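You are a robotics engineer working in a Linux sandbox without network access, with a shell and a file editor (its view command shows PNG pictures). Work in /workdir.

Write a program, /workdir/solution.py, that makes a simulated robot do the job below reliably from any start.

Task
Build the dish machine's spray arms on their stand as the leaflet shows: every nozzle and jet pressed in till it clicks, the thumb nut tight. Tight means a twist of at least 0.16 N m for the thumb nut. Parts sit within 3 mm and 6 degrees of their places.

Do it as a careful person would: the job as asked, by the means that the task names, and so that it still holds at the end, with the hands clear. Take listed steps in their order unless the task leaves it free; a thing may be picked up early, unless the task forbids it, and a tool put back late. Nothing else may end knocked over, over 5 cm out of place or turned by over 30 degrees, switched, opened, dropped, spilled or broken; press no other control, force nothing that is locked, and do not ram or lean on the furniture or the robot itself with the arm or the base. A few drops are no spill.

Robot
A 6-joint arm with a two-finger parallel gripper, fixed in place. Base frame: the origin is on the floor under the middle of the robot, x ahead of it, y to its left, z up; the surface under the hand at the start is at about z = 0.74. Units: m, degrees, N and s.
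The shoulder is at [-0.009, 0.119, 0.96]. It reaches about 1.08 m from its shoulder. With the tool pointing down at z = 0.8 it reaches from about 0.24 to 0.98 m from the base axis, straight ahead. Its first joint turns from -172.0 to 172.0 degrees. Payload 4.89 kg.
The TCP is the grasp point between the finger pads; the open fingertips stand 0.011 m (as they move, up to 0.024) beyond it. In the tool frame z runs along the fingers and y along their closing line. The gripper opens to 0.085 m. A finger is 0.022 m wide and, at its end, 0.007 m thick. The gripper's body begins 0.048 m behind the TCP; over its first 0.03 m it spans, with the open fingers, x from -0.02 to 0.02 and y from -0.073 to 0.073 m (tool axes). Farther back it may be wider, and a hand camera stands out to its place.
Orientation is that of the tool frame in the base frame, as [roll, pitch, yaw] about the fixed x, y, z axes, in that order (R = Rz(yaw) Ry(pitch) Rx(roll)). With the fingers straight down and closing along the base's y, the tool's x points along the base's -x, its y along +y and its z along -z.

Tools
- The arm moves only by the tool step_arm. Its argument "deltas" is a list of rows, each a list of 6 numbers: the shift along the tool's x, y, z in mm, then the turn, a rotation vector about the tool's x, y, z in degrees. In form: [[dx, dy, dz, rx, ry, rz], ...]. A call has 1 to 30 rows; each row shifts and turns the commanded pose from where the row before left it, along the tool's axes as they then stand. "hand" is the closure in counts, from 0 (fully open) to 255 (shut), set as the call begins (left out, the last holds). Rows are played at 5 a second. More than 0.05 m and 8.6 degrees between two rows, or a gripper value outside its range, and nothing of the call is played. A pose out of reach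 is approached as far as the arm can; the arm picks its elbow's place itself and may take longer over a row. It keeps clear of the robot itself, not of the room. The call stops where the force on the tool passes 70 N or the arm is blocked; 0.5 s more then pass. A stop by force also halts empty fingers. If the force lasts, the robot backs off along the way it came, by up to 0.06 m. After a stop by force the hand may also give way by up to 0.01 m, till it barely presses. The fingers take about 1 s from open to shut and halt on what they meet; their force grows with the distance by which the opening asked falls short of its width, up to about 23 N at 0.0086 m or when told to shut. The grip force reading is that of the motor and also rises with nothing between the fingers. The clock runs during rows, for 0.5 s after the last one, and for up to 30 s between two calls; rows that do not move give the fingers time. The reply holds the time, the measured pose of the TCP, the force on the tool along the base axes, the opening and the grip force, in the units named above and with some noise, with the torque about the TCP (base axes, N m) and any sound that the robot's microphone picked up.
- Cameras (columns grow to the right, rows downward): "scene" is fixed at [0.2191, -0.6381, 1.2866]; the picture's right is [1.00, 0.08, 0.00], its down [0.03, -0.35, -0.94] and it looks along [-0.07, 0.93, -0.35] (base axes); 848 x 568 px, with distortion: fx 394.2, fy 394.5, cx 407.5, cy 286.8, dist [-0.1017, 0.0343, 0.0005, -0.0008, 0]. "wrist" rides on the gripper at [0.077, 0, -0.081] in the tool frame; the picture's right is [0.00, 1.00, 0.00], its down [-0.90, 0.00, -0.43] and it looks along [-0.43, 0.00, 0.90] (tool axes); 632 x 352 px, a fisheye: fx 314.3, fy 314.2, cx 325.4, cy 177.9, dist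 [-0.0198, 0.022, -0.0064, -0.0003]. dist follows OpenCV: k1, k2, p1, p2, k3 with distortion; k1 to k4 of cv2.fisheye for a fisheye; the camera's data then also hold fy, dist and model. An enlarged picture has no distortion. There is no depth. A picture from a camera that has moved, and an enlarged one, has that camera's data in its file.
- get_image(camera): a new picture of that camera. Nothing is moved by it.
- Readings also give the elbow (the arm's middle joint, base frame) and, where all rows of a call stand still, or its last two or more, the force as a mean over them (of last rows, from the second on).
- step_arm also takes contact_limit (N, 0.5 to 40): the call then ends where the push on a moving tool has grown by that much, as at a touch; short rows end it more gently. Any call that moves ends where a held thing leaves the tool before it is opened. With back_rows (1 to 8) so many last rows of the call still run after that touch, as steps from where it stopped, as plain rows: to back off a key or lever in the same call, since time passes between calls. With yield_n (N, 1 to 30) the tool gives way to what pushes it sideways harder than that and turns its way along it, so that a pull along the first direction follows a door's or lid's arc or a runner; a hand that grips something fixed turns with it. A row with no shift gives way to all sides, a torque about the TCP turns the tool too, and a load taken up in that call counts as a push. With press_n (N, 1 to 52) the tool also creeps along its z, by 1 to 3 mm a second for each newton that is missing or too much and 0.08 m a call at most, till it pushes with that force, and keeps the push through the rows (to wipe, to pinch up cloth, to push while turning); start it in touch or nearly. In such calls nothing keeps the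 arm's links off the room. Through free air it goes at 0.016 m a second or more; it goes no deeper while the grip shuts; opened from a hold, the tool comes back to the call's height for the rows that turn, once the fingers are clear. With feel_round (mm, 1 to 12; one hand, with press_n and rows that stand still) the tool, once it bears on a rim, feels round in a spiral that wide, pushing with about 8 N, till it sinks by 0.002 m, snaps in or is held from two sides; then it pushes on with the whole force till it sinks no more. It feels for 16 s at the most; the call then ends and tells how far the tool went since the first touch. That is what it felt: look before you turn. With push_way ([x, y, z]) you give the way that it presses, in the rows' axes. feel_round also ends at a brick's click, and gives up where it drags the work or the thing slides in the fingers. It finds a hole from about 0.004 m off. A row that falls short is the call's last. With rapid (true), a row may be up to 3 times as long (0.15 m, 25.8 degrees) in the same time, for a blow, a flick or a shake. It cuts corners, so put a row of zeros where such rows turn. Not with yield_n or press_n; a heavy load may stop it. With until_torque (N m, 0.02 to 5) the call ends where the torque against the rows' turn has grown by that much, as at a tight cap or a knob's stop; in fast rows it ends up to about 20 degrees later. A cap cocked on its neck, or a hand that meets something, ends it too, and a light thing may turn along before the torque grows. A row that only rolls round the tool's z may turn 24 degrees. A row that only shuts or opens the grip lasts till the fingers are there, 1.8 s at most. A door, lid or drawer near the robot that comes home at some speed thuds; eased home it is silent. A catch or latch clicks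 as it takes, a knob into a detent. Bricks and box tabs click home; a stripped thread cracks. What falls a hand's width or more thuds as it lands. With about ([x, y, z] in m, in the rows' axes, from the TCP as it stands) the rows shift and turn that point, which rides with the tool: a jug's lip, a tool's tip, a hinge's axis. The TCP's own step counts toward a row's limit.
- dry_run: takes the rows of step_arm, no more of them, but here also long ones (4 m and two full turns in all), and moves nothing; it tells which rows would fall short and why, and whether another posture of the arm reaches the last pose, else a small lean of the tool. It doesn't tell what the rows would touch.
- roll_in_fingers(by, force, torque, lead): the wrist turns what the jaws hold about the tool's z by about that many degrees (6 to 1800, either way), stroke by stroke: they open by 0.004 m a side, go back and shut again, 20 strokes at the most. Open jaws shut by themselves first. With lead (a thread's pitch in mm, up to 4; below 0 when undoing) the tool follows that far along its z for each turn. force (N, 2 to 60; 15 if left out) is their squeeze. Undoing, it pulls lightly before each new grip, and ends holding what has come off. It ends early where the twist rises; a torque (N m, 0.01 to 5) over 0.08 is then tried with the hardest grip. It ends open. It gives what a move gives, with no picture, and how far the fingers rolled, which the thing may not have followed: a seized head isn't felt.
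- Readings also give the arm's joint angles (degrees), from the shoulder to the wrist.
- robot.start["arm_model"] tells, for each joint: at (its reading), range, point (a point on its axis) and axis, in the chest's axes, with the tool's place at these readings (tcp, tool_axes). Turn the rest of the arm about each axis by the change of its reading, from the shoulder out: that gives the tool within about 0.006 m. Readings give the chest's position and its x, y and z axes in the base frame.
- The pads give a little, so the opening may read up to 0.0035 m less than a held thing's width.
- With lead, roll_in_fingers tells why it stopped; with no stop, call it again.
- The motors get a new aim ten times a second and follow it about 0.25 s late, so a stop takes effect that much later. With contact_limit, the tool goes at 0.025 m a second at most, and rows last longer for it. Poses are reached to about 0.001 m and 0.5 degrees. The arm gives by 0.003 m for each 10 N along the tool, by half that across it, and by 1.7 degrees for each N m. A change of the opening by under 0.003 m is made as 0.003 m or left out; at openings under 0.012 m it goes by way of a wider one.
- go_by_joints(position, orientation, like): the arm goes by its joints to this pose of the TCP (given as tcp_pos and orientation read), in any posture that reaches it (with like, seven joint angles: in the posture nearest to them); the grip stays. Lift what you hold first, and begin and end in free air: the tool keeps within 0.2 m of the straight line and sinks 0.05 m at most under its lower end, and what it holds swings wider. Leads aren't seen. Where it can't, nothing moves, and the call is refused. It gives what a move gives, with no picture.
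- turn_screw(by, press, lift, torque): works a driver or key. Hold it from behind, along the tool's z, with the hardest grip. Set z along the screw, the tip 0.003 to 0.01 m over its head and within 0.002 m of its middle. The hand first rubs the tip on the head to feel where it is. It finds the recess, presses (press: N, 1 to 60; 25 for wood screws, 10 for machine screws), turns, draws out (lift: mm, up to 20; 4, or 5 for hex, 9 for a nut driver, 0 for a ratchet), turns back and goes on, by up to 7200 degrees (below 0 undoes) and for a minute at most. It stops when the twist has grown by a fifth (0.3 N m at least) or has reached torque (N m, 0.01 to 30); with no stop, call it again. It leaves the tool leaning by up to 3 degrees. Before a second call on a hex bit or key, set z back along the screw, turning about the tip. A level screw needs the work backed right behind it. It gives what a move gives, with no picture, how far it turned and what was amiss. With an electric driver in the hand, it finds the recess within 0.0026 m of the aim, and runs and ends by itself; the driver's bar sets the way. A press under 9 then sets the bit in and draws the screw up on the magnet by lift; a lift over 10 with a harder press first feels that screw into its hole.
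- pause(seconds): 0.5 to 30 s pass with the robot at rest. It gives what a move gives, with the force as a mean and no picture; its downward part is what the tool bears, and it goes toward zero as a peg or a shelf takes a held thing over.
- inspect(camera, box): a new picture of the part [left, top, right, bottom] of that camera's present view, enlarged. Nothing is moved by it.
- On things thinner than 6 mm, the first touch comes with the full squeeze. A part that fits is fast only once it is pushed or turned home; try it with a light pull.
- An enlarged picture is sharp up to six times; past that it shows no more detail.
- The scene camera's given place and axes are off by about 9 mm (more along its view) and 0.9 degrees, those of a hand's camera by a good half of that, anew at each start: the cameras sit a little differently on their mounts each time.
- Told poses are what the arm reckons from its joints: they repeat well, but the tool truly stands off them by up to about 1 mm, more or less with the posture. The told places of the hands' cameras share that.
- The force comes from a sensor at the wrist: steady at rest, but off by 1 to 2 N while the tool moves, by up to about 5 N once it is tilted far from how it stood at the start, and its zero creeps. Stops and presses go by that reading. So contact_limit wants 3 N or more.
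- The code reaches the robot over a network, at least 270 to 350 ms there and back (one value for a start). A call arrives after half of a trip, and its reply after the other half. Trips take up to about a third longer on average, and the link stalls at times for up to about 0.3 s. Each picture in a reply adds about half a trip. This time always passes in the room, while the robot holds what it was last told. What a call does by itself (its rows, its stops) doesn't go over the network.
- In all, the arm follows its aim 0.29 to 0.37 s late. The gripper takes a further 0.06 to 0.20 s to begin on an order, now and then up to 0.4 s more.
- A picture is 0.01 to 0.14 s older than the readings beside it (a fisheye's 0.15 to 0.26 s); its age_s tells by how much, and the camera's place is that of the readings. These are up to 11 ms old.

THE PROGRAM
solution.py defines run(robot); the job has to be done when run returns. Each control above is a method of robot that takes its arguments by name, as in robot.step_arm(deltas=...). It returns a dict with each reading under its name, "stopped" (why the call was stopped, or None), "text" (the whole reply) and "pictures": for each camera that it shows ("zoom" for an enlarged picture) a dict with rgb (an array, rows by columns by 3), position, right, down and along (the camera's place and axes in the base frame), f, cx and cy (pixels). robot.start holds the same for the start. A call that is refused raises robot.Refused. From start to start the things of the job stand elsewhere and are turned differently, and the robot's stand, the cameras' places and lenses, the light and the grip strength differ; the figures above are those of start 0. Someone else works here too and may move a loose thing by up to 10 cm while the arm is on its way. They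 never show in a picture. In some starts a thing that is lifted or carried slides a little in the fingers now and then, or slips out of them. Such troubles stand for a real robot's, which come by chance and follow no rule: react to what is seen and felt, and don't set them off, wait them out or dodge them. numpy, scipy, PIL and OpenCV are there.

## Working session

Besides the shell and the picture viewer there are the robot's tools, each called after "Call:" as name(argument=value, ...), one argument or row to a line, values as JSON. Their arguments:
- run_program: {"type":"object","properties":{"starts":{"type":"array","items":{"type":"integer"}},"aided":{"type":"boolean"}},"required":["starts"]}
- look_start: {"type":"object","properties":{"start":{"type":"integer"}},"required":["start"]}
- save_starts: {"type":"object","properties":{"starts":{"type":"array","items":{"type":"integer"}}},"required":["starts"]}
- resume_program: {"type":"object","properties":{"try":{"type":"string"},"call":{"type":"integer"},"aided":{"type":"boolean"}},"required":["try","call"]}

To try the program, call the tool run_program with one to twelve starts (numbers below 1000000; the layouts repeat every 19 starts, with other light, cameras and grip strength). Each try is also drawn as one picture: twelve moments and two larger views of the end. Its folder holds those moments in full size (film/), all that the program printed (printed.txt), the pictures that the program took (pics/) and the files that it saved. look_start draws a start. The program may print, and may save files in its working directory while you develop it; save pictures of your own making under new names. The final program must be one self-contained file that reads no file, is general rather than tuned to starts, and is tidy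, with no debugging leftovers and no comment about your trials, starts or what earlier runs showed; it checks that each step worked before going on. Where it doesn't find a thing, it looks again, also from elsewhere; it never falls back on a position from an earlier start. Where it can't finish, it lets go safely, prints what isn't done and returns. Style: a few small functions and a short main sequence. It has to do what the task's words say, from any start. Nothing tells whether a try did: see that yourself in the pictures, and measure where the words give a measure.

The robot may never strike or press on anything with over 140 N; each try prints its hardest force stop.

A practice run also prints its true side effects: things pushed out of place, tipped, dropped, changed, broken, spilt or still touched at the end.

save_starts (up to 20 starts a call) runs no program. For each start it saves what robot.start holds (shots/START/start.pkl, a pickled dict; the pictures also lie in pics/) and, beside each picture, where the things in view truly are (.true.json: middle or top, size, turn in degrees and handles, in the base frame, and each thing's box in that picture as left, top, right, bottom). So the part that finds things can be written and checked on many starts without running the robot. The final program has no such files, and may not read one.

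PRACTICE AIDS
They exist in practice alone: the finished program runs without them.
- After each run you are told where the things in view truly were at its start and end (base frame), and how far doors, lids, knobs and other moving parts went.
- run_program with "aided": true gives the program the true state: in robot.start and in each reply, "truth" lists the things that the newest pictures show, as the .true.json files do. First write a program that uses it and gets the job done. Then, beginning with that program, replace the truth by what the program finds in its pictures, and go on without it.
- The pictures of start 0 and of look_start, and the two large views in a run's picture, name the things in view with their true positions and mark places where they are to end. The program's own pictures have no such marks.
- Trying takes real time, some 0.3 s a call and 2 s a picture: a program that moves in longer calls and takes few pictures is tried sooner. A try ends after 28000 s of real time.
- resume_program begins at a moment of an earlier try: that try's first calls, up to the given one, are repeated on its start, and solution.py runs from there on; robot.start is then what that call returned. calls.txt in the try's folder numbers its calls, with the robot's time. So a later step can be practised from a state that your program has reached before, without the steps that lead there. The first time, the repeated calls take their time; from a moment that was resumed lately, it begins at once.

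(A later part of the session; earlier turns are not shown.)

```bash
cd /workdir && cat dev/src/30_detect.py dev/src/35_bench.py
```

```text
# ---------------------------------------------------------------- finding things

class Patch:
    """A square of the bench's plane in cells; x runs along the columns and y along the rows."""

    def __init__(self, centre, half, cell):
        self.corner, self.cell, self.count = np.asarray(centre)[:2] - half, cell, int(2 * half / cell) + 1

    def blank(self):
        return np.zeros((self.count, self.count), np.float32)

    def cells(self, points):
        return (points[..., :2] - self.corner) / self.cell

    def points(self, cells, z):
        flat = self.corner + np.asarray(cells) * self.cell
        return np.concatenate([flat, np.full_like(flat[..., :1], z)], -1)

    def everywhere(self, z):
        return self.points(np.indices((self.count, self.count))[::-1].transpose(1, 2, 0), z)

    def read(self, image, points):
        columns, rows = np.moveaxis(np.clip(self.cells(points) + 0.5, 0, self.count - 1).astype(np.int32), -1, 0)
        return image[rows, columns]

    def mask(self, solids):
        image = self.blank()
        for solid in solids:
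            fill(image, self.cells(solid), 1)
        return image

    def wood(self, views, things, z):
        """The plane at height z as the views show it: 1 for wood, -1 for anything else, 0 if unseen."""
        points = self.everywhere(z)
        total, weights = self.blank(), self.blank()
        for view in views:
            pixels = view.project(points).astype(np.float32)
            rays = points - view.pose[:3, 3]
            seen = view.shows(pixels, view.cover(things, z - 25))
            weight = seen * (view.f * rays[..., 2] / dot(rays, rays)) ** 4
            total += weight * cv2.remap(view.layer("wood"), pixels, None, cv2.INTER_LINEAR)
            weights += weight
        return total / (weights + 1e-4)


def figure_matches(wood, patch, kind, headings):
    """For each heading, where the kind's figure best stands out from the wood: (score, cell, heading)."""
    reach = max(np.linalg.norm(piece[:, :2], axis=1).max() for piece in kind.plate)
    stencil = Patch((0, 0), patch.cell * np.ceil((reach + 25) / patch.cell), patch.cell)
    for heading in headings:
        inside = stencil.mask([piece @ turn(Z, heading).T for piece in kind.plate])
        around = cv2.dilate(inside, disc(18 / patch.cell)) - cv2.dilate(inside, disc(5 / patch.cell))
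        if kind is LEAFLET:
            around *= 1 - stencil.mask([box((0, 80), (-250, 250), (0,)) @ turn(Z, heading).T])
        scores = [cv2.filter2D(wood, -1, part / abs(part.sum()), borderType=cv2.BORDER_CONSTANT)
                  for part in (around, -inside)]
        _, score, _, cell = cv2.minMaxLoc(np.minimum(*scores) + 0.5 * np.maximum(*scores))
        yield score / 1.5, cell, heading


def find_large(views, kind, known, patch, level, headings=range(0, 180, 3)):
    """Looks for the stand, the board, the leaflet or an arm; returns None if it does not show."""
    top = level + max(piece[:, 2].max() for piece in kind.plate)
    score, cell, heading = max(figure_matches(patch.wood(views, known, top), patch, kind, headings))
    if score < 0.45:
        return None
    place = patch.points(cell, level)
    views = [view for view in views if view.shows(view.project(place), border=-300)]
    hidden = [view.cover(known, top) for view in views]
    fits = [fit(views, kind, flat_pose(place, heading + flip), (8, 0.05, 0.02, 4), (8, 6, 4, 2.5), hidden)
            for flip in ((0, 180) if kind is BOARD else (0,))]
    T, support = max(fits, key=lambda result: result[1])
    return Thing(kind, T) if support > (0.6 if kind in ARMS else 0.3) else None


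def resting_poses(kind):
    """The ways in which a small part can rest, as poses with the bench at z = 0 under its middle."""
    rotations, heights = [np.eye(3)], [kind.middle[2]]
    if kind in PLUGS:
        rotations, heights = rotations + [turn(X, 180)], heights + [kind.height - kind.middle[2]]
    if kind in PLUGS or kind is SLEEVE:
        lying = list(turn(Z, np.arange(0, 360 if kind in PLUGS else 180, 15)) @ turn(Y, 90))
        rotations, heights = rotations + lying, heights + [kind.width / 2] * len(lying)
    return pose(np.outer(heights, Z), np.array(rotations)) @ pose(-kind.middle)


def blobs(view, kind, taken):
    """Where the picture has the kind's colour, with holes filled. For the nut, where it is not wood."""
    stain = (view.stain(kind.tint) if kind.tint else view.layer("wood") < 0) & ~taken
    contours = cv2.findContours(stain.astype(np.uint8), cv2.RETR_EXTERNAL, cv2.CHAIN_APPROX_SIMPLE)[0]
    return cv2.drawContours(np.zeros(stain.shape, np.uint8), contours, -1, 1, -1) > 0


def figure(view, kind, T):
    """The pixels on which a thing's colour is to be expected. The nut's sides mirror what is around it."""
    return view.mask([apply(T, solid) for solid in (kind.solids if kind.tint else kind.marks)])


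def likeness(view, kind, T, stain, hidden):
    """The share of a thing's figure that has its colour, and the share of the figure that is in view."""
    pixels = view.project(apply(T, np.vstack(kind.solids))).astype(np.float32)
    shown = figure(view, kind, T) & ~hidden
    whole = cv2.contourArea(cv2.convexHull(pixels))
    return np.count_nonzero(shown & stain) / (np.count_nonzero(shown) + 1), np.count_nonzero(shown) / (whole + 1)


def thick_spots(view, kind, stain, level):
    """The middles of the blobs that are thick enough to be such a part, thickest first."""
    depth = cv2.distanceTransform(stain.astype(np.uint8), cv2.DIST_L2, 5)
    for _ in range(30):
        _, radius, _, pixel = cv2.minMaxLoc(depth)
        if radius < 2:
            return
        expected = kind.width / 2 * view.scale(view.on_level(pixel, level))
        cv2.circle(depth, pixel, int(max(radius, expected) * 1.3), 0, -1)
        if 0.5 * expected < radius < 1.6 * expected:
            yield pixel


def dark_holes(view, stain, level):
    """Dark spots of the size of the nut's hole, darkest first."""
    size = 5 * view.scale(view.on_level(view.size / 2, level))
    shade = view.layer("log")[..., 1]
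    depth = (cv2.GaussianBlur(shade, (0, 0), 1.6 * size) - cv2.GaussianBlur(shade, (0, 0), 0.5 * size))
    depth *= cv2.blur(stain.astype(np.float32), (int(4 * size),) * 2) > 0.6
    for _ in range(8):
        _, contrast, _, pixel = cv2.minMaxLoc(depth)
        if contrast < 0.12:
            return
        cv2.circle(depth, pixel, int(2.5 * size), 0, -1)
        yield pixel


def blob_middle(stain, pixel, radius):
    """The middle of the stain around a pixel."""
    spots = np.argwhere(stain)[:, ::-1]
    for _ in range(3):
        near = spots[np.linalg.norm(spots - pixel, axis=1) < radius]
        pixel = near.mean(0) if len(near) else pixel
    return pixel


def best_match(view, kind, guesses, stain, hidden):
    """Fits a few unlike guesses that cover the most of the colour; returns the best quality and its pose."""
    def gain(T):
        shown = figure(view, kind, T) & ~hidden
        return (2 * np.count_nonzero(shown & stain) - np.count_nonzero(shown)) / view.scale(T[:3, 3]) ** 2

    def unlike(a, b):
        return angle_between(a[:3, 2], b[:3, 2]) > 25 or abs(a[2, 3] - b[2, 3]) > 5

    chosen, results = [], []
    for guess in sorted(guesses, key=gain, reverse=True):
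        if len(chosen) < 4 and all(unlike(guess, other) for other in chosen):
            chosen.append(guess)
            T, support = fit([view], kind, guess, (4, 0.5, 1 if kind is NUT else 8, 15), (4, 2, 1.2), [hidden])
            results.append((support * likeness(view, kind, T, stain, hidden)[0], T))
    return max(results, key=lambda result: result[0])


# ---------------------------------------------------------------- what is known of the bench

GOOD_MATCH = 0.45
SHARP = 2.2     # pixels for each mm in a close picture


class Relief:
    """The height of the highest thing over each cell of a patch."""

    def __init__(self, patch, things, ground):
        self.patch, self.heights, self.grown = patch, patch.blank() + ground, {}
        solids = [solid for thing in things for solid in thing.solids]
        for solid in sorted(solids, key=lambda solid: solid[:, 2].max()):
            fill(self.heights, patch.cells(solid), solid[:, 2].max())

    def near(self, points, margin):
        """The greatest height within the margin of each point."""
        if margin not in self.grown:
            self.grown[margin] = cv2.dilate(self.heights, disc(margin / self.patch.cell))
        return self.patch.read(self.grown[margin], points)

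    def gap(self, points, margin):
        """How far the lowest of each row of points is above what lies within the margin."""
        return (points[..., 2] - self.near(points, margin)).min(-1)


class Bench:
    """The things on the bench and the lie of the bench itself."""

    def __init__(self, stand):
        self.stand, self.level = stand.pose, stand.pose[2, 3]
        self.things = [stand, Thing(SPINDLE, stand.pose)]
        self.patch = Patch(stand.pose[:3, 3], 1000, 4)
        self.back = self.stand[:3, 1] * np.sign(self.stand[:3, 1] @ self.stand[:3, 3])
        self.top, self.bare = self.patch.blank() + 1, self.patch.blank()
        self.ground = self.patch.blank() + self.level
        self.last_seen = {}

    def of(self, *kinds):
        return [thing for thing in self.things if thing.kind in kinds]

    def loose(self, *kinds):
        return [thing for thing in self.of(*kinds) if not thing.seated]

    def lacking(self, kind):
        """How many parts of that kind the stand still lacks."""
        return kind.count - sum(thing.seated for thing in self.of(kind))

    def others(self, thing):
        return [other for other in self.things if other is not thing]

    def nearest(self, kind, place, reach):
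        """The loose thing of that kind that is nearest to a place, if there is one within reach."""
        distances = {thing: np.linalg.norm(thing.middle - place) for thing in self.loose(kind)}
        return min((thing for thing in distances if distances[thing] < reach), key=distances.get, default=None)

    def forget(self, thing):
        self.things.remove(thing)
        self.last_seen[thing.kind] = thing.middle

    def chart(self, views):
        """Maps the bench top and the large loose things on it."""
        self.things = [thing for thing in self.things if thing not in self.loose(BOARD, *ARMS)]
        for kind in (LEAFLET, BOARD, *ARMS):
            if not self.of(kind):
                headings = heading_of(self.back) + np.arange(-45, 46, 3) if kind is LEAFLET else range(0, 180, 3)
                found = find_large(views, kind, self.things, self.patch, self.level, headings)
                self.things += [found] if found else []
        wood = self.patch.wood(views, self.things, self.level)
        self.top = self.best_rectangle(np.clip(wood - 0.6, -0.4, 0.4) * (wood != 0))
        self.bare = self.top * (cv2.blur(wood, (3, 3)) > 0.1)
        self.fence(wood)

    def best_rectangle(self, scores):
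        """The cells of the rectangle around the stand, and square to it, that has the highest sum."""
        steps = (apply(inverse(self.stand), self.patch.everywhere(0))[..., :2] / self.patch.cell + 400).astype(int)
        inside = np.abs(steps - 400) < 50
        for axis in (0, 1, 0, 1):
            run = np.cumsum(np.bincount(steps[..., axis].ravel(), (scores * inside[..., 1 - axis]).ravel()))
            inside[..., axis] = (steps[..., axis] > run[:400].argmin()) & (steps[..., axis] <= 400 + run[400:].argmax())
        return inside.all(-1).astype(np.float32)

    def fence(self, wood):
        """Raises the ground over strange things, beside the bench and behind the leaflet, where the wall is."""
        behind = self.patch.everywhere(0) @ self.back
        front = behind[self.top > 0].min()
        wall = max([(solid @ self.back).max() for thing in self.of(LEAFLET) for solid in thing.solids], default=1000)
        strange = cv2.morphologyEx((wood < 0) * self.top, cv2.MORPH_OPEN, disc(6)) > 0
        strange &= behind > self.stand[:3, 3] @ self.back
        beside = (self.top == 0) & (behind > front + 60)
        self.ground = self.level + np.select([behind > wall + 20, beside, strange], [700, 80, 60]).astype(np.float32)

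    def relief(self, things, around=None):
        """A coarse relief of the whole bench, or a fine one around a point."""
        if around is None:
            return Relief(self.patch, things, self.ground)
        return Relief(Patch(around, 140, 0.75), things, self.level)

    def guesses(self, view, kind, stain, pixel):
        """The poses in which a part could rest on the bench or on something flat, and show around that pixel."""
        if kind.tint:
            pixel = blob_middle(stain, pixel, 0.85 * kind.width * view.scale(view.on_level(pixel, self.level + 10)))
        relief = self.relief(self.of(STAND, BOARD, *ARMS), view.on_level(pixel, self.level + 20))
        floors = {self.level} | {solid[:, 2].max() for thing in self.of(STAND, BOARD, *ARMS)
                                 for solid in thing.solids[:len(thing.kind.plate)]}
        found = {True: [], False: []}
        for floor, T in product(floors, resting_poses(kind)):
            seen = apply(T, kind.middle) if kind.tint else apply(T, Z * kind.height)
            place = view.on_level(pixel, floor + seen[2]) - seen
            if abs(relief.near(place, 0) - floor) < 0.5 or floor == self.level:
                found[abs(relief.near(place, 0) - floor) < 0.5].append(shifted(T, place))
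        return found[True] or found[False]

    def update(self, view):
        """Brings the small loose parts in line with what the view shows."""
        for thing in self.loose(*SMALL):
            self.confirm(view, thing)
        for kind in SMALL:
            self.discover(view, kind)

    def confirm(self, view, thing):
        """Measures a part anew if this view is about as sharp as any before, and forgets it if it is gone."""
        kind, sharpness = thing.kind, min(thing.view.scale(thing.middle), 2.5) if thing.view else 0
        if view.scale(thing.middle) < 0.8 * sharpness or not view.shows(view.project(thing.middle)):
            return
        hidden = view.cover(self.others(thing), max(thing.middle[2], self.level + 9))
        stain = blobs(view, kind, hidden)
        coloured, shown = likeness(view, kind, thing.pose, stain, hidden)
        if shown < 0.5:
            return
        guesses = self.guesses(view, kind, stain, view.project(apply(thing.pose, kind.middle if kind.tint else Z * 18)))
        quality, T = max(best_match(view, kind, [thing.pose], stain, hidden),
                         best_match(view, kind, guesses, stain, hidden), key=lambda result: result[0])
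        if quality > GOOD_MATCH:
            thing.pose, thing.view, thing.quality = T, view, quality
        elif coloured < 0.25 or thing.quality < 0.65:
            self.forget(thing)

    def discover(self, view, kind):
        """Adds the parts of one kind that the view shows and that are not known."""
        alike = {SLEEVE: self.of(STAND, SPINDLE, *ORDER), NUT: self.of(STAND, SPINDLE, *ORDER)}.get(kind, self.of(kind))
        taken = view.hand | view.mask([solid for thing in alike + self.of(LEAFLET) for solid in thing.solids],
                                      2 * view.scale(view.on_level(view.size / 2, self.level)))
        stain = blobs(view, kind, taken)
        spots = thick_spots(view, kind, stain, self.level) if kind.tint else dark_holes(view, stain, self.level)
        for pixel in spots:
            place = view.on_level(pixel, self.level + 10)
            if not self.patch.read(self.top, place) or self.patch.read(self.ground, place) > self.level + 100:
                continue
            hidden = view.cover(self.things, self.level + 18) | (taken if kind is SLEEVE else False)
            quality, T = best_match(view, kind, self.guesses(view, kind, stain, pixel), stain, hidden)
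            found = Thing(kind, T, view=view, quality=quality)
            apart = all(np.linalg.norm(found.middle - thing.middle) > 0.8 * kind.width for thing in self.of(kind))
            if quality > GOOD_MATCH and apart and likeness(view, kind, T, stain, hidden)[1] > 0.45:
                self.things.append(found)
```

```bash
cd /workdir && cat dev/src/40_arm.py dev/src/50_plan.py dev/src/55_grip.py
```

```text
# ---------------------------------------------------------------- the arm

class Kinematics:
    """Joint angles for tool poses, in the elbow-up posture that the arm starts in."""

    def __init__(self, start):
        model = start["arm_model"]
        points, axes, tcp = np.array(model["point"]) * 1000, np.array(model["axis"]), np.array(model["tcp"]) * 1000
        self.base = points[0] + np.array(start["chest position"]) * 1000
        self.offset = (points[5] - points[0]) @ axes[1]
        self.upper = np.linalg.norm(np.cross(points[3] - points[1], axes[1]))
        self.fore = np.linalg.norm(np.cross(points[4] - points[3], axes[1]))
        self.wrist, self.hand = (points[5] - tcp) @ axes[5], (tcp - points[5]) @ axes[6]
        self.ranges = np.delete(np.array(model["range"], float), 2, 0)
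        self.ranges[2, 0], self.ranges[4] = 14, (25, 155)

    def solve(self, T):
        """The joint angles (NaN out of reach) and points along the wrist and the forearm."""
        z = T[..., :3, 2]
        head = T[..., :3, 3] - self.hand * z - self.base
        with np.errstate(invalid="ignore"):
            yaw = np.radians(heading_of(head)) - np.arcsin(self.offset / np.linalg.norm(head[..., :2], axis=-1))
            ahead = np.stack([np.cos(yaw), np.sin(yaw), 0 * yaw], -1)
            left = np.cross(Z, ahead)
            link = unit(np.cross(z, left))
            knuckle = head - self.wrist * link
            out, up = dot(knuckle, ahead), knuckle[..., 2]
            elbow = np.arccos((out ** 2 + up ** 2 - self.upper ** 2 - self.fore ** 2) / (2 * self.upper * self.fore))
        shoulder = np.arctan2(out, up) - np.arctan2(self.fore * np.sin(elbow), self.upper + self.fore * np.cos(elbow))
        pitch = shoulder + elbow + np.arctan2(link[..., 2], dot(link, ahead))
        roll = np.arctan2(dot(np.cross(T[..., :3, 0], link), z), -dot(link, T[..., :3, 0]))
        joints = np.degrees(np.stack([yaw, shoulder, elbow, pitch, np.arccos(dot(z, left)), roll], -1))
        bend = self.upper * (np.sin(shoulder)[..., None] * ahead + np.cos(shoulder)[..., None] * Z)
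        inner = knuckle - self.offset * left
        links = [head + 60 * z, head, knuckle, knuckle - 65 * left, inner, 0.75 * inner + 0.25 * bend,
                 0.5 * (inner + bend)]
        return joints, np.nan_to_num(np.stack(links, -2)) + self.base

    def slack(self, joints):
        """The degrees left to the nearest end of a joint's range; negative out of reach."""
        room = np.minimum(joints - self.ranges[:, 0], self.ranges[:, 1] - joints).min(-1)
        return np.nan_to_num(room, nan=-1.0)

    @staticmethod
    def rotation(joints):
        yaw, shoulder, elbow, pitch, side, roll = np.moveaxis(joints, -1, 0)
        return (turn(Z, yaw) @ turn(Y, shoulder + elbow - pitch) @ turn(X, 90 - side)
                @ np.diag([-1.0, 1, -1]) @ turn(Z, roll))


class Arm:
    """Moves the tool to poses and keeps the newest readings."""

    def __init__(self, robot):
        self.robot, self.reading, self.heard = robot, robot.start, []
        self.kinematics = Kinematics(robot.start)
        self.camera = Camera(robot.start, self.pose)
        self.aim = self.pose

    @property
    def pose(self):
        rotation = Rotation.from_euler("xyz", self.reading["orientation"], degrees=True).as_matrix()
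        return pose(np.array(self.reading["tcp_pos"]) * 1000, rotation)

    @property
    def joints(self):
        return np.delete(self.reading["joint angles"], 2)

    @property
    def opening(self):
        return float(np.clip(self.reading["gripper_width"] * 1000, 0, FULL_OPENING))

    def call(self, control, **arguments):
        """Runs one control of the robot; returns why it stopped early, if it did."""
        try:
            self.reading = getattr(self.robot, control)(**arguments)
        except self.robot.Refused as refusal:
            raise Trouble(f"{control} was refused: {refusal}") from refusal
        self.heard += re.findall(r"heard: (.*)", self.reading["text"])
        self.aim = self.pose
        return self.reading["stopped"]

    def follow(self, poses, opening=None, **options):
        """Plays one row for each pose; returns why it stopped early, if it did."""
        poses = np.array([self.aim, *poses])
        steps = inverse(poses[:-1]) @ poses[1:]
        rows = np.c_[steps[:, :3, 3], Rotation.from_matrix(steps[:, :3, :3]).as_rotvec(degrees=True)].tolist()
        if opening is not None:
            options["hand"] = int(round(255 * max(1 - opening / FULL_OPENING, 0)))
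        for first in range(0, len(rows), 30):
            stopped = self.call("step_arm", deltas=rows[first:first + 30], **options)
            if stopped:
                return stopped
        self.aim = poses[-1]
        return None

    def line(self, start, goal, stride=40.0):
        """Poses from start to goal: the TCP goes straight and the joints turn the tool evenly."""
        first, last = self.kinematics.solve(np.array([start, goal]))[0]
        if np.isnan([first, last]).any():
            raise Trouble("a pose is out of reach")
        way = goal[:3, 3] - start[:3, 3]
        rotations = self.kinematics.rotation(np.linspace(first, last, 13))
        fastest = Rotation.from_matrix(np.swapaxes(rotations[:-1], 1, 2) @ rotations[1:]).magnitude().max()
        count = int(max(np.linalg.norm(way), np.degrees(fastest) * 12 * 5) / stride) + 1
        share = np.arange(1, count + 1)[:, None] / count
        return list(pose(start[:3, 3] + share * way, self.kinematics.rotation(first + share * (last - first))))

    def land(self, poses, opening=None):
        """Follows poses through free air and ends with a short row, as that is tracked most closely."""
        goal = poses[-1]
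        stopped = self.follow([*poses[:-1], shifted(goal, 3 * Z), goal, goal], opening)
        if stopped or np.linalg.norm(self.pose[:3, 3] - goal[:3, 3]) > 8:
            self.aim = self.pose
            raise Trouble(f"the arm did not get there ({stopped})")
        self.aim = between(goal, self.pose, 0.5)

    def move(self, goal, opening=None):
        self.land(self.line(self.aim, goal), opening)

    def descend(self, goal, limit=6):
        """Lowers the tool to the goal by feel; returns by how many mm it ends above it."""
        count = int(np.linalg.norm(goal[:3, 3] - self.aim[:3, 3]) / 4) + 1
        self.follow([between(self.aim, goal, (i + 1) / count) for i in range(count)], contact_limit=limit)
        return self.pose[2, 3] - goal[2, 3]

    def push(self, force, poses=None, **options):
        """Pushes straight down, standing still or through the poses."""
        down = self.aim[:3, :3].T @ -Z
        self.follow(poses or [self.aim] * 6, press_n=force, push_way=down.tolist(), **options)

    def lift(self, height, opening=None):
        """Goes straight up from wherever the arm was last sent, which after a push is below where it is."""
        count = int(height / 20) + 1
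        self.follow([shifted(self.aim, height * min((i + 1) / count, 1) * Z) for i in range(count + 1)], opening)
        self.aim = self.pose

    def set_opening(self, opening):
        self.follow([self.aim] * (2 + int(abs(opening - self.opening) / 17)), opening)

    def picture(self, target, half_width):
        frame = self.camera.box_around(self.pose, target, half_width)
        return View(self.robot.inspect(camera="wrist", box=frame)["pictures"]["zoom"], self.camera, self.opening)


# ---------------------------------------------------------------- planning

LINK_RADIUS = 50
BODY_SKIN = skin(BODY_BOXES, 13)
HOVER = 45
STEEPEST_LEAN = 72


@lru_cache
def finger_skin(opening, shut, spacing):
    return skin(finger_boxes(opening, shut), spacing)


def hand_skin(opening):
    return np.vstack([BODY_SKIN, finger_skin(round(opening), 0, 13)])


def in_batches(measure, tools):
    return np.concatenate([np.zeros(0)] + [measure(tools[i:i + 300].astype(np.float32))
                                           for i in range(0, len(tools), 300)])


def lean_of(tools):
    return angle_between(tools[..., :3, 2], -Z)


def turn_between(tools, other):
    traces = np.sum(tools[..., :3, :3] * other[:3, :3], axis=(-1, -2))
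    return np.degrees(np.arccos(np.clip((traces - 1) / 2, -1, 1)))


class Planner:
    """Judges tool poses against what is known of the bench."""

    def __init__(self, kinematics, bench):
        self.kinematics, self.bench = kinematics, bench

    def slack(self, tools):
        """The degrees left in the joints' ranges; negative out of reach or near the robot's own column."""
        joints, links = self.kinematics.solve(tools)
        apart = np.linalg.norm(links[..., :4, :2] - self.kinematics.base[:2], axis=-1).min(-1) > 230
        return np.where(apart, self.kinematics.slack(joints), -1.0)

    def strain(self, tools, headroom):
        """A cost for poses that are awkward there or that much higher up; infinite out of reach."""
        slack = np.minimum(self.slack(tools), self.slack(shifted(tools, headroom * Z)))
        cost = np.maximum(20 - slack, 0) / 4 + np.maximum(lean_of(tools) - 45, 0) / 8
        return np.where((slack > 3) & (lean_of(tools) < STEEPEST_LEAN), cost, np.inf)

    def rise(self, tools, points, relief, margin):
        """How far each pose must rise for the arm's links and these points of the tool to keep a margin."""
        def measure(batch):
            links = relief.gap(self.kinematics.solve(batch)[1], LINK_RADIUS + margin) - LINK_RADIUS
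            return margin - np.minimum(relief.gap(apply(batch, points), margin), links)
        return in_batches(measure, tools)

    def airspace(self):
        """The relief to travel over: nowhere lower than a loose part that may have been put there."""
        relief = self.bench.relief(self.bench.things)
        relief.heights = np.maximum(relief.heights, self.bench.level + 28)
        return relief

    def way(self, line, points):
        """Lifts a close-set line of poses over what is under it; returns the poses to play."""
        line = np.array(line)
        needed = line[:, 2, 3] + np.maximum(self.rise(line, points, self.airspace(), 14), 0)
        steps = np.abs(np.subtract.outer(np.arange(len(line)), np.arange(len(line))))
        lifted = line.copy()
        lifted[:, 2, 3] = (needed - 12 * np.maximum(steps - 2, 0)).max(1)
        if np.isnan(self.kinematics.solve(lifted)[0]).any():
            raise Trouble("no clear way is within reach")
        end = shifted(line[-1], (needed[-1] - line[-1, 2, 3]) * Z)
        poses = [line[0]]
        for target in [lifted[0], *lifted[:-1:2], lifted[-1], lifted[-1], end]:
            count = int(np.linalg.norm(target[:3, 3] - poses[-1][:3, 3]) / 46) + 1
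            poses += [between(poses[-1], target, (i + 1) / count) for i in range(count)]
        return poses[1:]

    def viewpoint(self, target, distance, slant, camera, joints, rng):
        """A clear pose from which the camera sees the target at about that slant from straight down."""
        headings, leans, gazes = grid(np.arange(-150, 151, 30), (-25, -10, 5, 20, 35), (3, 14, 25))
        headings = headings + heading_of(target)
        rays = aimed(target, headings, leans + gazes)[:, :3, 2]
        tools = aimed(target - distance * rays, headings, leans) @ pose(-camera.on_tool[:3, 3])
        relief = self.airspace()
        clear = (self.slack(tools) > 8) & (self.rise(tools, hand_skin(FULL_OPENING), relief, 14) <= 0)
        if not clear.any():
            raise Trouble("there is no clear viewpoint")
        sight = target - np.arange(56, 160, 8)[:, None] * rays[:, None]
        effort = np.abs(self.kinematics.solve(tools)[0] - joints).max(1)
        cost = np.abs(np.abs(leans + gazes) - slant) + effort / 8 + 40 * (relief.gap(sight, 14) < 0)
        return tools[np.argmin(np.where(clear, cost + rng.uniform(0, 5, len(cost)), np.inf))]


class Site:
    """The surroundings of a place where the fingers have to work."""

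    def __init__(self, planner, things, around):
        self.planner, self.coarse = planner, planner.bench.relief(things)
        self.fine = planner.bench.relief(things, around)

    def finger_rise(self, tools, opening, shut, margin):
        points = finger_skin(opening, shut, 4)
        return 1.0 - in_batches(lambda batch: self.fine.gap(apply(batch, points), margin), tools)

    def body_rise(self, tools, margin=8):
        return self.planner.rise(tools, BODY_SKIN, self.coarse, margin)


class Berth(Site):
    """A place for a part, with the poses that the part may take there."""

    def __init__(self, planner, things, kind, poses, headroom=HOVER, short=(1, 6), steepest=STEEPEST_LEAN):
        """short: how far above the place the hand may have to stop, by the plan and at the worst."""
        super().__init__(planner, things, apply(poses[0], kind.middle))
        self.kind, self.poses, self.headroom, self.short, self.steepest = kind, poses, headroom, short, steepest

    def tools(self, held):
        """The tool poses that put a part so held in the berth. A round part may be taken to face any way."""
        if self.kind.faces != 2:
            held = held @ flat_pose((0, 0, 0), heading_of(held[1, :3]) - 90)
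        tools = self.poses @ inverse(held)
        return tools[lean_of(tools) < self.steepest]

    def best(self, held, near=None):
        """The cost of the best of those tool poses, that pose, and how far above it the hand has to stop.

        With near, the pose of a hand that already holds the part, less is asked of the fit.
        """
        tools, planning = self.tools(held), near is None
        tools = tools[lean_of(tools) < self.steepest - 3 * planning]
        cost = self.planner.strain(tools, self.headroom) + 3 * (tools[:, 2, 0] < -0.2)
        tools, cost = tools[np.isfinite(cost)], cost[np.isfinite(cost)]
        if not len(tools):
            return np.inf, None, 0
        width = np.ptp(apply(held, np.vstack(self.kind.solids))[:, 1]).round()
        short, roomy = (np.maximum(self.finger_rise(tools, width + 8, width, margin), 0) for margin in (1.5, 4))
        cost += short / 2 + 3 * (roomy > short) + (0 if planning else turn_between(tools, near) / 30)
        cost += 2 * (self.body_rise(tools, 12) > short)
        cost[(short > self.short[not planning]) | (self.body_rise(tools, 8 if planning else 4) > short)] = np.inf
        return cost.min(), tools[cost.argmin()], short[cost.argmin()]


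def pad_cover(kind, held):
    """The mm of a part's side that lie between the pads, for each of its poses in the tool's frame."""
    along = np.arange(-84, 85, 6) if kind in ARMS else [0]
    x, z = grid(along, np.arange(kind.band[0] + 0.25, kind.band[1], 0.5))
    points = apply(held, np.c_[x, 0 * x, z]).reshape(len(held), len(along), len(z) // len(along), 3)
    inside = (np.abs(points[..., 0]) < PAD_HALF - 1) & (points[..., 2] < fingertip(kind.width) - 0.5)
    return inside.sum(-1).max(-1) / 2


def upward(tools):
    """The steepest way up along the pads."""
    return unit(Z - tools[:, 2:3, 1] * tools[:, :3, 1])


def side_grips(thing):
    """Tool poses that pinch a part's sides from every direction and reach as deep as is of use."""
    kind, up = thing.kind, thing.pose[2, :3]
    length = kind.band[1] - kind.band[0]
    if thing.lies:
        spins, shifts, depth = heading_of(up) + np.array([0, 180]), np.arange(-24, 25, 1.5), kind.width / 2
    else:
        spins = np.arange(0, 360, 360 / kind.faces) if kind.faces else heading_of(up) + np.arange(0, 360, 15)
        shifts, depth = np.arange(-2, 3) * 4, min(length, 16) - length / 2
    spin, slant, shift = grid(spins, np.arange(-180, 180, 7.5), np.arange(-60, 61, 10) if kind in ARMS else shifts)
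    return reaching(thing.pose @ aimed(kind.middle, spin, slant), shift, depth, kind.width)


def rough_grips(thing, width):
    """Tool poses that close on a part of that width from any side, however it then turns in the fingers."""
    heading, roll, lean, shift = grid(heading_of(thing.axis) + np.arange(3.75, 360, 7.5), (-10, 0, 10),
                                      np.arange(-52.5, 53, 7.5), (-6, 0, 6))
    tools = pose(thing.centre, turn(Z, heading) @ turn(X, roll)) @ aimed((0, 0, 0), 0, lean)
    return reaching(tools, shift, thing.kind.width / 2, width)


def reaching(tools, shift, depth, width):
    """Shifts tool poses level along the pads, and sets the fingertips that deep under the TCP's place."""
    tools = shifted(tools, shift[:, None] * np.cross(tools[:, :3, 1], upward(tools)) - depth * upward(tools))
    return tools[lean_of(tools) < 55] @ pose(-fingertip(width) * Z)


def rough_cost(thing, tools):
    """Prefers grips that have the part's centre well inside the pads."""
    centre = apply(inverse(tools), thing.centre)
    inset = np.minimum(PAD_HALF - np.abs(centre[:, 0]), fingertip(thing.kind.width) - centre[:, 2])
    return np.where(inset > 2, 9 + np.maximum(7 - inset, 0) + 10 * np.abs(tools[:, 2, 1]), np.inf)


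def side_cost(thing, tools):
    """Prefers grips that cover much of the part near its middle, with the camera looking along its axis."""
    kind, held = thing.kind, inverse(tools) @ thing.pose
    cover, middle = pad_cover(kind, held), apply(held, kind.middle)
    cost = np.maximum(min(kind.band[1] - kind.band[0] - 3, 12) - cover, 0) + np.abs(middle[:, 0]) / 8
    if kind in PLUGS:
        corners = apply(inverse(held), box((-PAD_HALF, PAD_HALF), (0,), (fingertip(kind.width),)))
        cost += np.maximum(kind.band[0] - corners[..., 2].min(1) - 2, 0) / 2
    else:
        slant = np.degrees(np.arctan2(held[:, 0, 2], np.abs(held[:, 2, 2])))
        cost += np.abs(slant - (0 if kind is NUT else 30)) / 8
    return np.where(cover >= 3.5, cost, np.inf)


@dataclass
class Grip:
    tool: np.ndarray
    opening: float
    cost: float
    rough: bool = False


def clear_grips(planner, things, thing, rough=False):
    """The grips on a part that touch nothing else, best first."""
    site, grips = Site(planner, [other for other in things if other is not thing], thing.middle), []
    site.coarse, shut = planner.bench.relief(things), thing.kind.width
    width = round(2 * np.linalg.norm(np.vstack(thing.solids) - thing.centre, axis=1).max()) if rough else shut
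    poses = rough_grips(thing, width) if rough else side_grips(thing)
    poses = poses[np.isfinite(planner.strain(poses, HOVER))]
    for room, margin, penalty in ((2, 2, 0), (1, 1, 3)) if rough else ((5, 3, 0), (3, 1.5, 3)):
        opening = width + 2 * room
        rise = site.finger_rise(poses, opening, shut, margin)
        tools = shifted(poses, upward(poses) * (np.maximum(rise, 0) / upward(poses)[:, 2])[:, None])[rise < 25]
        cost = (rough_cost if rough else side_cost)(thing, tools) + planner.strain(tools, HOVER) + penalty
        tools, cost = tools[np.isfinite(cost)], cost[np.isfinite(cost)]
        clear = (site.body_rise(tools, 4 if rough and penalty else 8) <= 0) & (site.finger_rise(tools, opening, shut, margin) < 0.3)
        grips += [Grip(tool, opening, value, rough) for tool, value in zip(tools[clear], cost[clear])]
    return sorted(grips, key=lambda grip: grip.cost)


def choose_grip(grips, thing, berth):
    """The best of the grips with which the part can also be put in the berth; None if there is none."""
    best, least = None, np.inf
    for grip in islice((grip for grip in grips if len(berth.tools(inverse(grip.tool) @ thing.pose))), 200):
        if grip.cost < least - 1:
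            cost = grip.cost + berth.best(inverse(grip.tool) @ thing.pose)[0]
            if cost < least:
                best, least = replace(grip, cost=cost), cost
    return best


def seats(bench, kind):
    """The poses in which the things of one kind are to end."""
    carrier = PLUGS.get(kind, kind)
    base = bench.stand @ flat_pose(carrier.seat * Z, 90 if carrier is RINSE_ARM else 0)
    if kind not in PLUGS:
        return [base]
    return [base @ pose((x, 0, kind.seat - carrier.seat)) for x in sorted(carrier.holes, key=abs)]


def built_before(bench, kind):
    """The things that will be on the stand when the turn of this kind comes."""
    return [Thing(earlier, seat, True) for earlier in ORDER[:ORDER.index(kind)] for seat in seats(bench, earlier)]


def seat_berth(planner, things, kind, seat):
    poses = seat @ flat_pose((0, 0, 0), np.arange(0, 360, 180 if kind in ARMS else 15))
    if kind in PLUGS:
        return Berth(planner, things, kind, poses, short=(5, 6.5))
    if kind is SLEEVE:
        poses = np.vstack([poses, poses @ pose(kind.height * Z, turn(X, 180))])
    return Berth(planner, things, kind, poses, SPINDLE.height - kind.seat + HOVER, steepest=9 if kind is NUT else 53)


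def spare_berths(planner, things, thing):
    """Free places on the bench, best first, where a part can be laid so that it is then easy to grip."""
    bench, kind = planner.bench, thing.kind
    lying = kind in PLUGS or (kind is SLEEVE and thing.lies)
    rests = pose(Z * kind.width / 2, turn(Y, 90) @ turn(Z, [0, 180])) if lying else pose(kind.middle)[None]
    rests = flat_pose((0, 0, 0), np.arange(0, 360, 20))[:, None] @ rests @ pose(-kind.middle)
    relief = bench.relief(things + built_before(bench, NUT))
    relief.heights[bench.bare == 0] += 2
    spots = bench.patch.points(np.argwhere(bench.bare[::6, ::6])[:, ::-1] * 6, bench.level)
    cost = np.linalg.norm(spots - thing.middle, axis=1) / 100 + np.abs(np.linalg.norm(spots[:, :2], axis=1) - 660) / 50
    cost += sum(2 * (relief.near(spots, margin) > bench.level + 1) for margin in (56, 72, 96))
    cost[relief.near(spots, 40) > bench.level + 1] = np.inf
    for _ in range(12):
        spot = spots[cost.argmin()]
        if np.isinf(cost.min()):
            return
        cost[np.linalg.norm(spots - spot, axis=1) < 70] = np.inf
        poses = shifted(rests, spot).reshape(-1, 4, 4)
        later = poses[:, None] @ aimed(kind.middle, [0, 180], -50 if lying else -30) @ pose(-fingertip(kind.width) * Z)
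        later = later[np.arange(len(poses)), lean_of(later).argmin(1)]
        easy = (planner.strain(later, HOVER) < 1) & (planner.rise(shifted(later, 12 * Z), BODY_SKIN, relief, 14) <= 0)
        easy &= relief.near(apply(poses, skin(kind.solids, 10)), 24).max(1) < bench.level + 1
        if easy.any():
            yield Berth(planner, things, kind, poses[easy], short=(1, 30))
```

```bash
cd /workdir && cat dev/src/60_job.py
```

```text
# ---------------------------------------------------------------- looking around

class Worker:
    """The arm at the bench: it knows what is there and what it holds, and finds its own way."""

    def __init__(self, robot):
        self.arm, self.rng = Arm(robot), np.random.default_rng(0)
        self.bench = self.planner = self.held = None

    def travel(self, goal, opening=None):
        """Goes to the goal, or to the lowest pose above it that is well clear of everything."""
        points = [hand_skin(max(self.arm.opening, opening or 0))]
        if self.held:
            points.append(apply(self.held.pose, skin(self.held.kind.solids, 10)))
        line = [self.arm.aim, *self.arm.line(self.arm.aim, goal, stride=20)]
        self.arm.land(self.planner.way(line, np.vstack(points)), opening)

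    def holds(self):
        return self.held is not None and self.arm.opening > 4

    def check_hold(self):
        if not self.holds():
            raise Trouble(f"the {self.held.kind.name} is not in the fingers")

    def view(self, target, distance, half_width, slant):
        """A picture of a place from a clear viewpoint."""
        arm = self.arm
        self.travel(self.planner.viewpoint(target, distance, slant, arm.camera, arm.joints, self.rng), FULL_OPENING)
        return arm.picture(target, half_width)

    def look(self, target, distance=240, half_width=110, slant=12):
        """Takes a picture of a place and notes the small parts that it shows."""
        view = self.view(target, distance, half_width, slant)
        self.bench.update(view)
        return view


def high_pose(heading):
    """A pose well above the bench from which the camera looks out along a heading."""
    return aimed(turn(Z, heading) @ X * 540 + Z * (BENCH_LEVEL + 400), heading, 12)


def from_above(arm, heading, radii, half_width):
    """Pictures of places along a heading, taken from high up; none if the arm cannot turn that far."""
    try:
        arm.move(high_pose(heading), FULL_OPENING)
    except Trouble:
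        return []
    return [arm.picture(turn(Z, heading) @ X * radius + Z * BENCH_LEVEL, half_width) for radius in radii]


def find_stand(arm):
    views = [arm.picture(apply(arm.pose, 350 * Z), 450)]
    ahead = heading_of(arm.pose[:3, 3])
    for heading in (None, 0, 40, -40, 75, -75):
        if heading is not None:
            views += from_above(arm, heading + ahead / 4, [600], 500)
        arm.camera.balance(views)
        stand = find_large(views[-1:], STAND, [], Patch(views[-1].tool[:3, 3], 700, 4), BENCH_LEVEL)
        if stand:
            return stand
    raise Trouble("the stand was not found")


def touch_level(arm, stand):
    """The height of the bench, from a light touch on the tip of the spindle."""
    tip = apply(stand.pose, Z * (SPINDLE.height + fingertip(0)))
    arm.move(aimed(tip + 60 * Z, heading_of(tip), 0), 0)
    arm.move(shifted(arm.aim, -45 * Z))
    short = arm.descend(shifted(arm.aim, -25 * Z), limit=4)
    level = arm.pose[2, 3] - fingertip(0) - SPINDLE.height
    arm.lift(80)
    if short < 3:
        raise Trouble("the spindle is not where the pictures put it")
    return level


def calibrate(arm, stand):
    """Views the stand from several sides and solves for its pose and the camera's mount together."""
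    target, views = stand.pose[:3, 3] + 30 * Z, []
    for heading, lean, gaze, distance in ((140, 0, 18, 330), (70, -15, 5, 300), (0, 25, 5, 350),
                                          (-140, -10, 10, 330), (-70, 10, 20, 330), (0, -20, 25, 290)):
        heading += heading_of(target)
        eye = target - distance * aimed(target, heading, lean + gaze)[:3, 2]
        arm.move(aimed(eye, heading, lean) @ pose(-arm.camera.on_tool[:3, 3]), FULL_OPENING)
        views.append(arm.picture(target, 190))
    hidden, heading = [view.hand for view in views], heading_of(stand.pose[:3, 0])
    stand.pose, support = fit(views, STAND, flat_pose([*stand.pose[:2, 3], BENCH_LEVEL], heading), (15, 2, 0.1, 3),
                              (24, 20, 16, 12, 12, 8, 5, 3, 2), hidden, calibrate=True)
    if support < 0.5:
        raise Trouble("the stand could not be measured")
    guess = flat_pose([*stand.pose[:2, 3], touch_level(arm, stand)], heading_of(stand.pose[:3, 0]))
    stand.pose, _ = fit(views, STAND, guess, (2, 0.01, 0.002, 1), (3, 2, 2, 1, 1), hidden, calibrate=True)
    return views


def sweep(worker, views=()):
    """Maps the whole bench from above."""
    bench, views = worker.bench, list(views)
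    headings = heading_of(bench.stand[:3, 3]) + np.arange(-2, 3) * 26 + worker.rng.uniform(-6, 6)
    worker.travel(high_pose(heading_of(worker.arm.pose[:3, 3])), FULL_OPENING)
    for heading in headings:
        views += from_above(worker.arm, heading, (520, 860), 290)
    bench.chart(views)
    for view in views:
        bench.update(view)


def is_sure(thing):
    """Whether a part is known from more than a glimpse from afar."""
    return thing.kind in ARMS or thing.view is None or thing.view.scale(thing.middle) > SHARP


def look_closer(worker):
    """Takes a close picture of every part that has only been glimpsed, and drops those that do not bear it out."""
    bench = worker.bench
    for _ in range(40):
        glimpsed = [thing for thing in bench.loose(*SMALL) if not is_sure(thing)]
        if not glimpsed:
            return
        thing = min(glimpsed, key=lambda thing: np.linalg.norm(thing.middle - worker.arm.pose[:3, 3]))
        for slant in (25 if thing.kind is SLEEVE else 12, 35):
            if thing in bench.things and not is_sure(thing):
                with suppress(Trouble):
                    worker.look(thing.middle, slant=slant)
        if thing in bench.things and not is_sure(thing):
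            bench.forget(thing)


def search(worker, kind):
    """Looks until all loose parts of one kind are known: where one was last seen, from above, and then all over."""
    bench = worker.bench
    last = np.r_[bench.last_seen.get(kind, bench.stand[:3, 3])[:2], bench.level + 10]
    spots = bench.patch.points(np.argwhere(bench.top[10::45, 10::45])[:, ::-1] * 45 + 10, bench.level + 10)
    spots = sorted(spots, key=lambda spot: np.linalg.norm(spot - last))
    looks = [(last, 330, 190, slant) for slant in (20, 45, 45)] + [None] + [(spot, 280, 150, 30) for spot in spots]
    for look in [None] * 3 if kind in ARMS else looks:
        if len(bench.loose(kind)) >= bench.lacking(kind):
            return
        with suppress(Trouble):
            worker.look(*look) if look else sweep(worker)
        look_closer(worker)


def take_stock(worker):
    """Finds every part that is not on the stand yet."""
    look_closer(worker)
    for kind in ORDER:
        search(worker, kind)


def survey(worker):
    """Finds the stand, calibrates the camera on it and maps the bench."""
    stand = find_stand(worker.arm)
    views = calibrate(worker.arm, stand)
    worker.bench = Bench(stand)
    worker.planner = Planner(worker.arm.kinematics, worker.bench)
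    sweep(worker, views)


def measure_arm(worker, thing):
    """Measures an arm on the bench; returns it, or None if it is not there."""
    bench, view = worker.bench, worker.look(thing.middle, 370, 270)
    found = find_large([view], thing.kind, bench.others(thing), Patch(thing.middle, 340, 3), bench.level)
    if found:
        thing.pose, thing.view = found.pose, view
    return found and thing


def measure_small(worker, thing):
    """Measures the part of that kind that is at about that place from two sides; None if they do not agree."""
    bench, kind, views, guesses = worker.bench, thing.kind, [], []
    for slant in (45, 22 if kind is SLEEVE else 10):
        views.append(worker.look(thing.middle, 220, 90, slant))
        thing = bench.nearest(kind, thing.middle, 25)
        if not thing:
            return None
        guesses.append(thing.pose)
    hidden = [view.cover(bench.others(thing), thing.middle[2]) for view in views]
    doubt = (3, 0.5, 1, 10) if kind is NUT else (3, 2, 12, 10)
    T, quality = max((fit(views, kind, guess, doubt, (5, 3, 2, 1.2), hidden) for guess in guesses),
                     key=lambda result: result[1])
    if quality < 0.55:
        return None
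    thing.pose, thing.view, thing.quality = T, views[-1], quality
    return thing


def examine(worker, thing):
    """Looks closely at a part before it is gripped; returns it as it is now."""
    for _ in range(3):
        with suppress(Trouble):
            found = (measure_arm if thing.kind in ARMS else measure_small)(worker, thing)
            if found:
                found.tries = thing.tries + 1
                return found
        if thing not in worker.bench.things:
            break
    else:
        worker.bench.forget(thing)
    raise Trouble(f"the {thing.kind.name} is no longer there")
```

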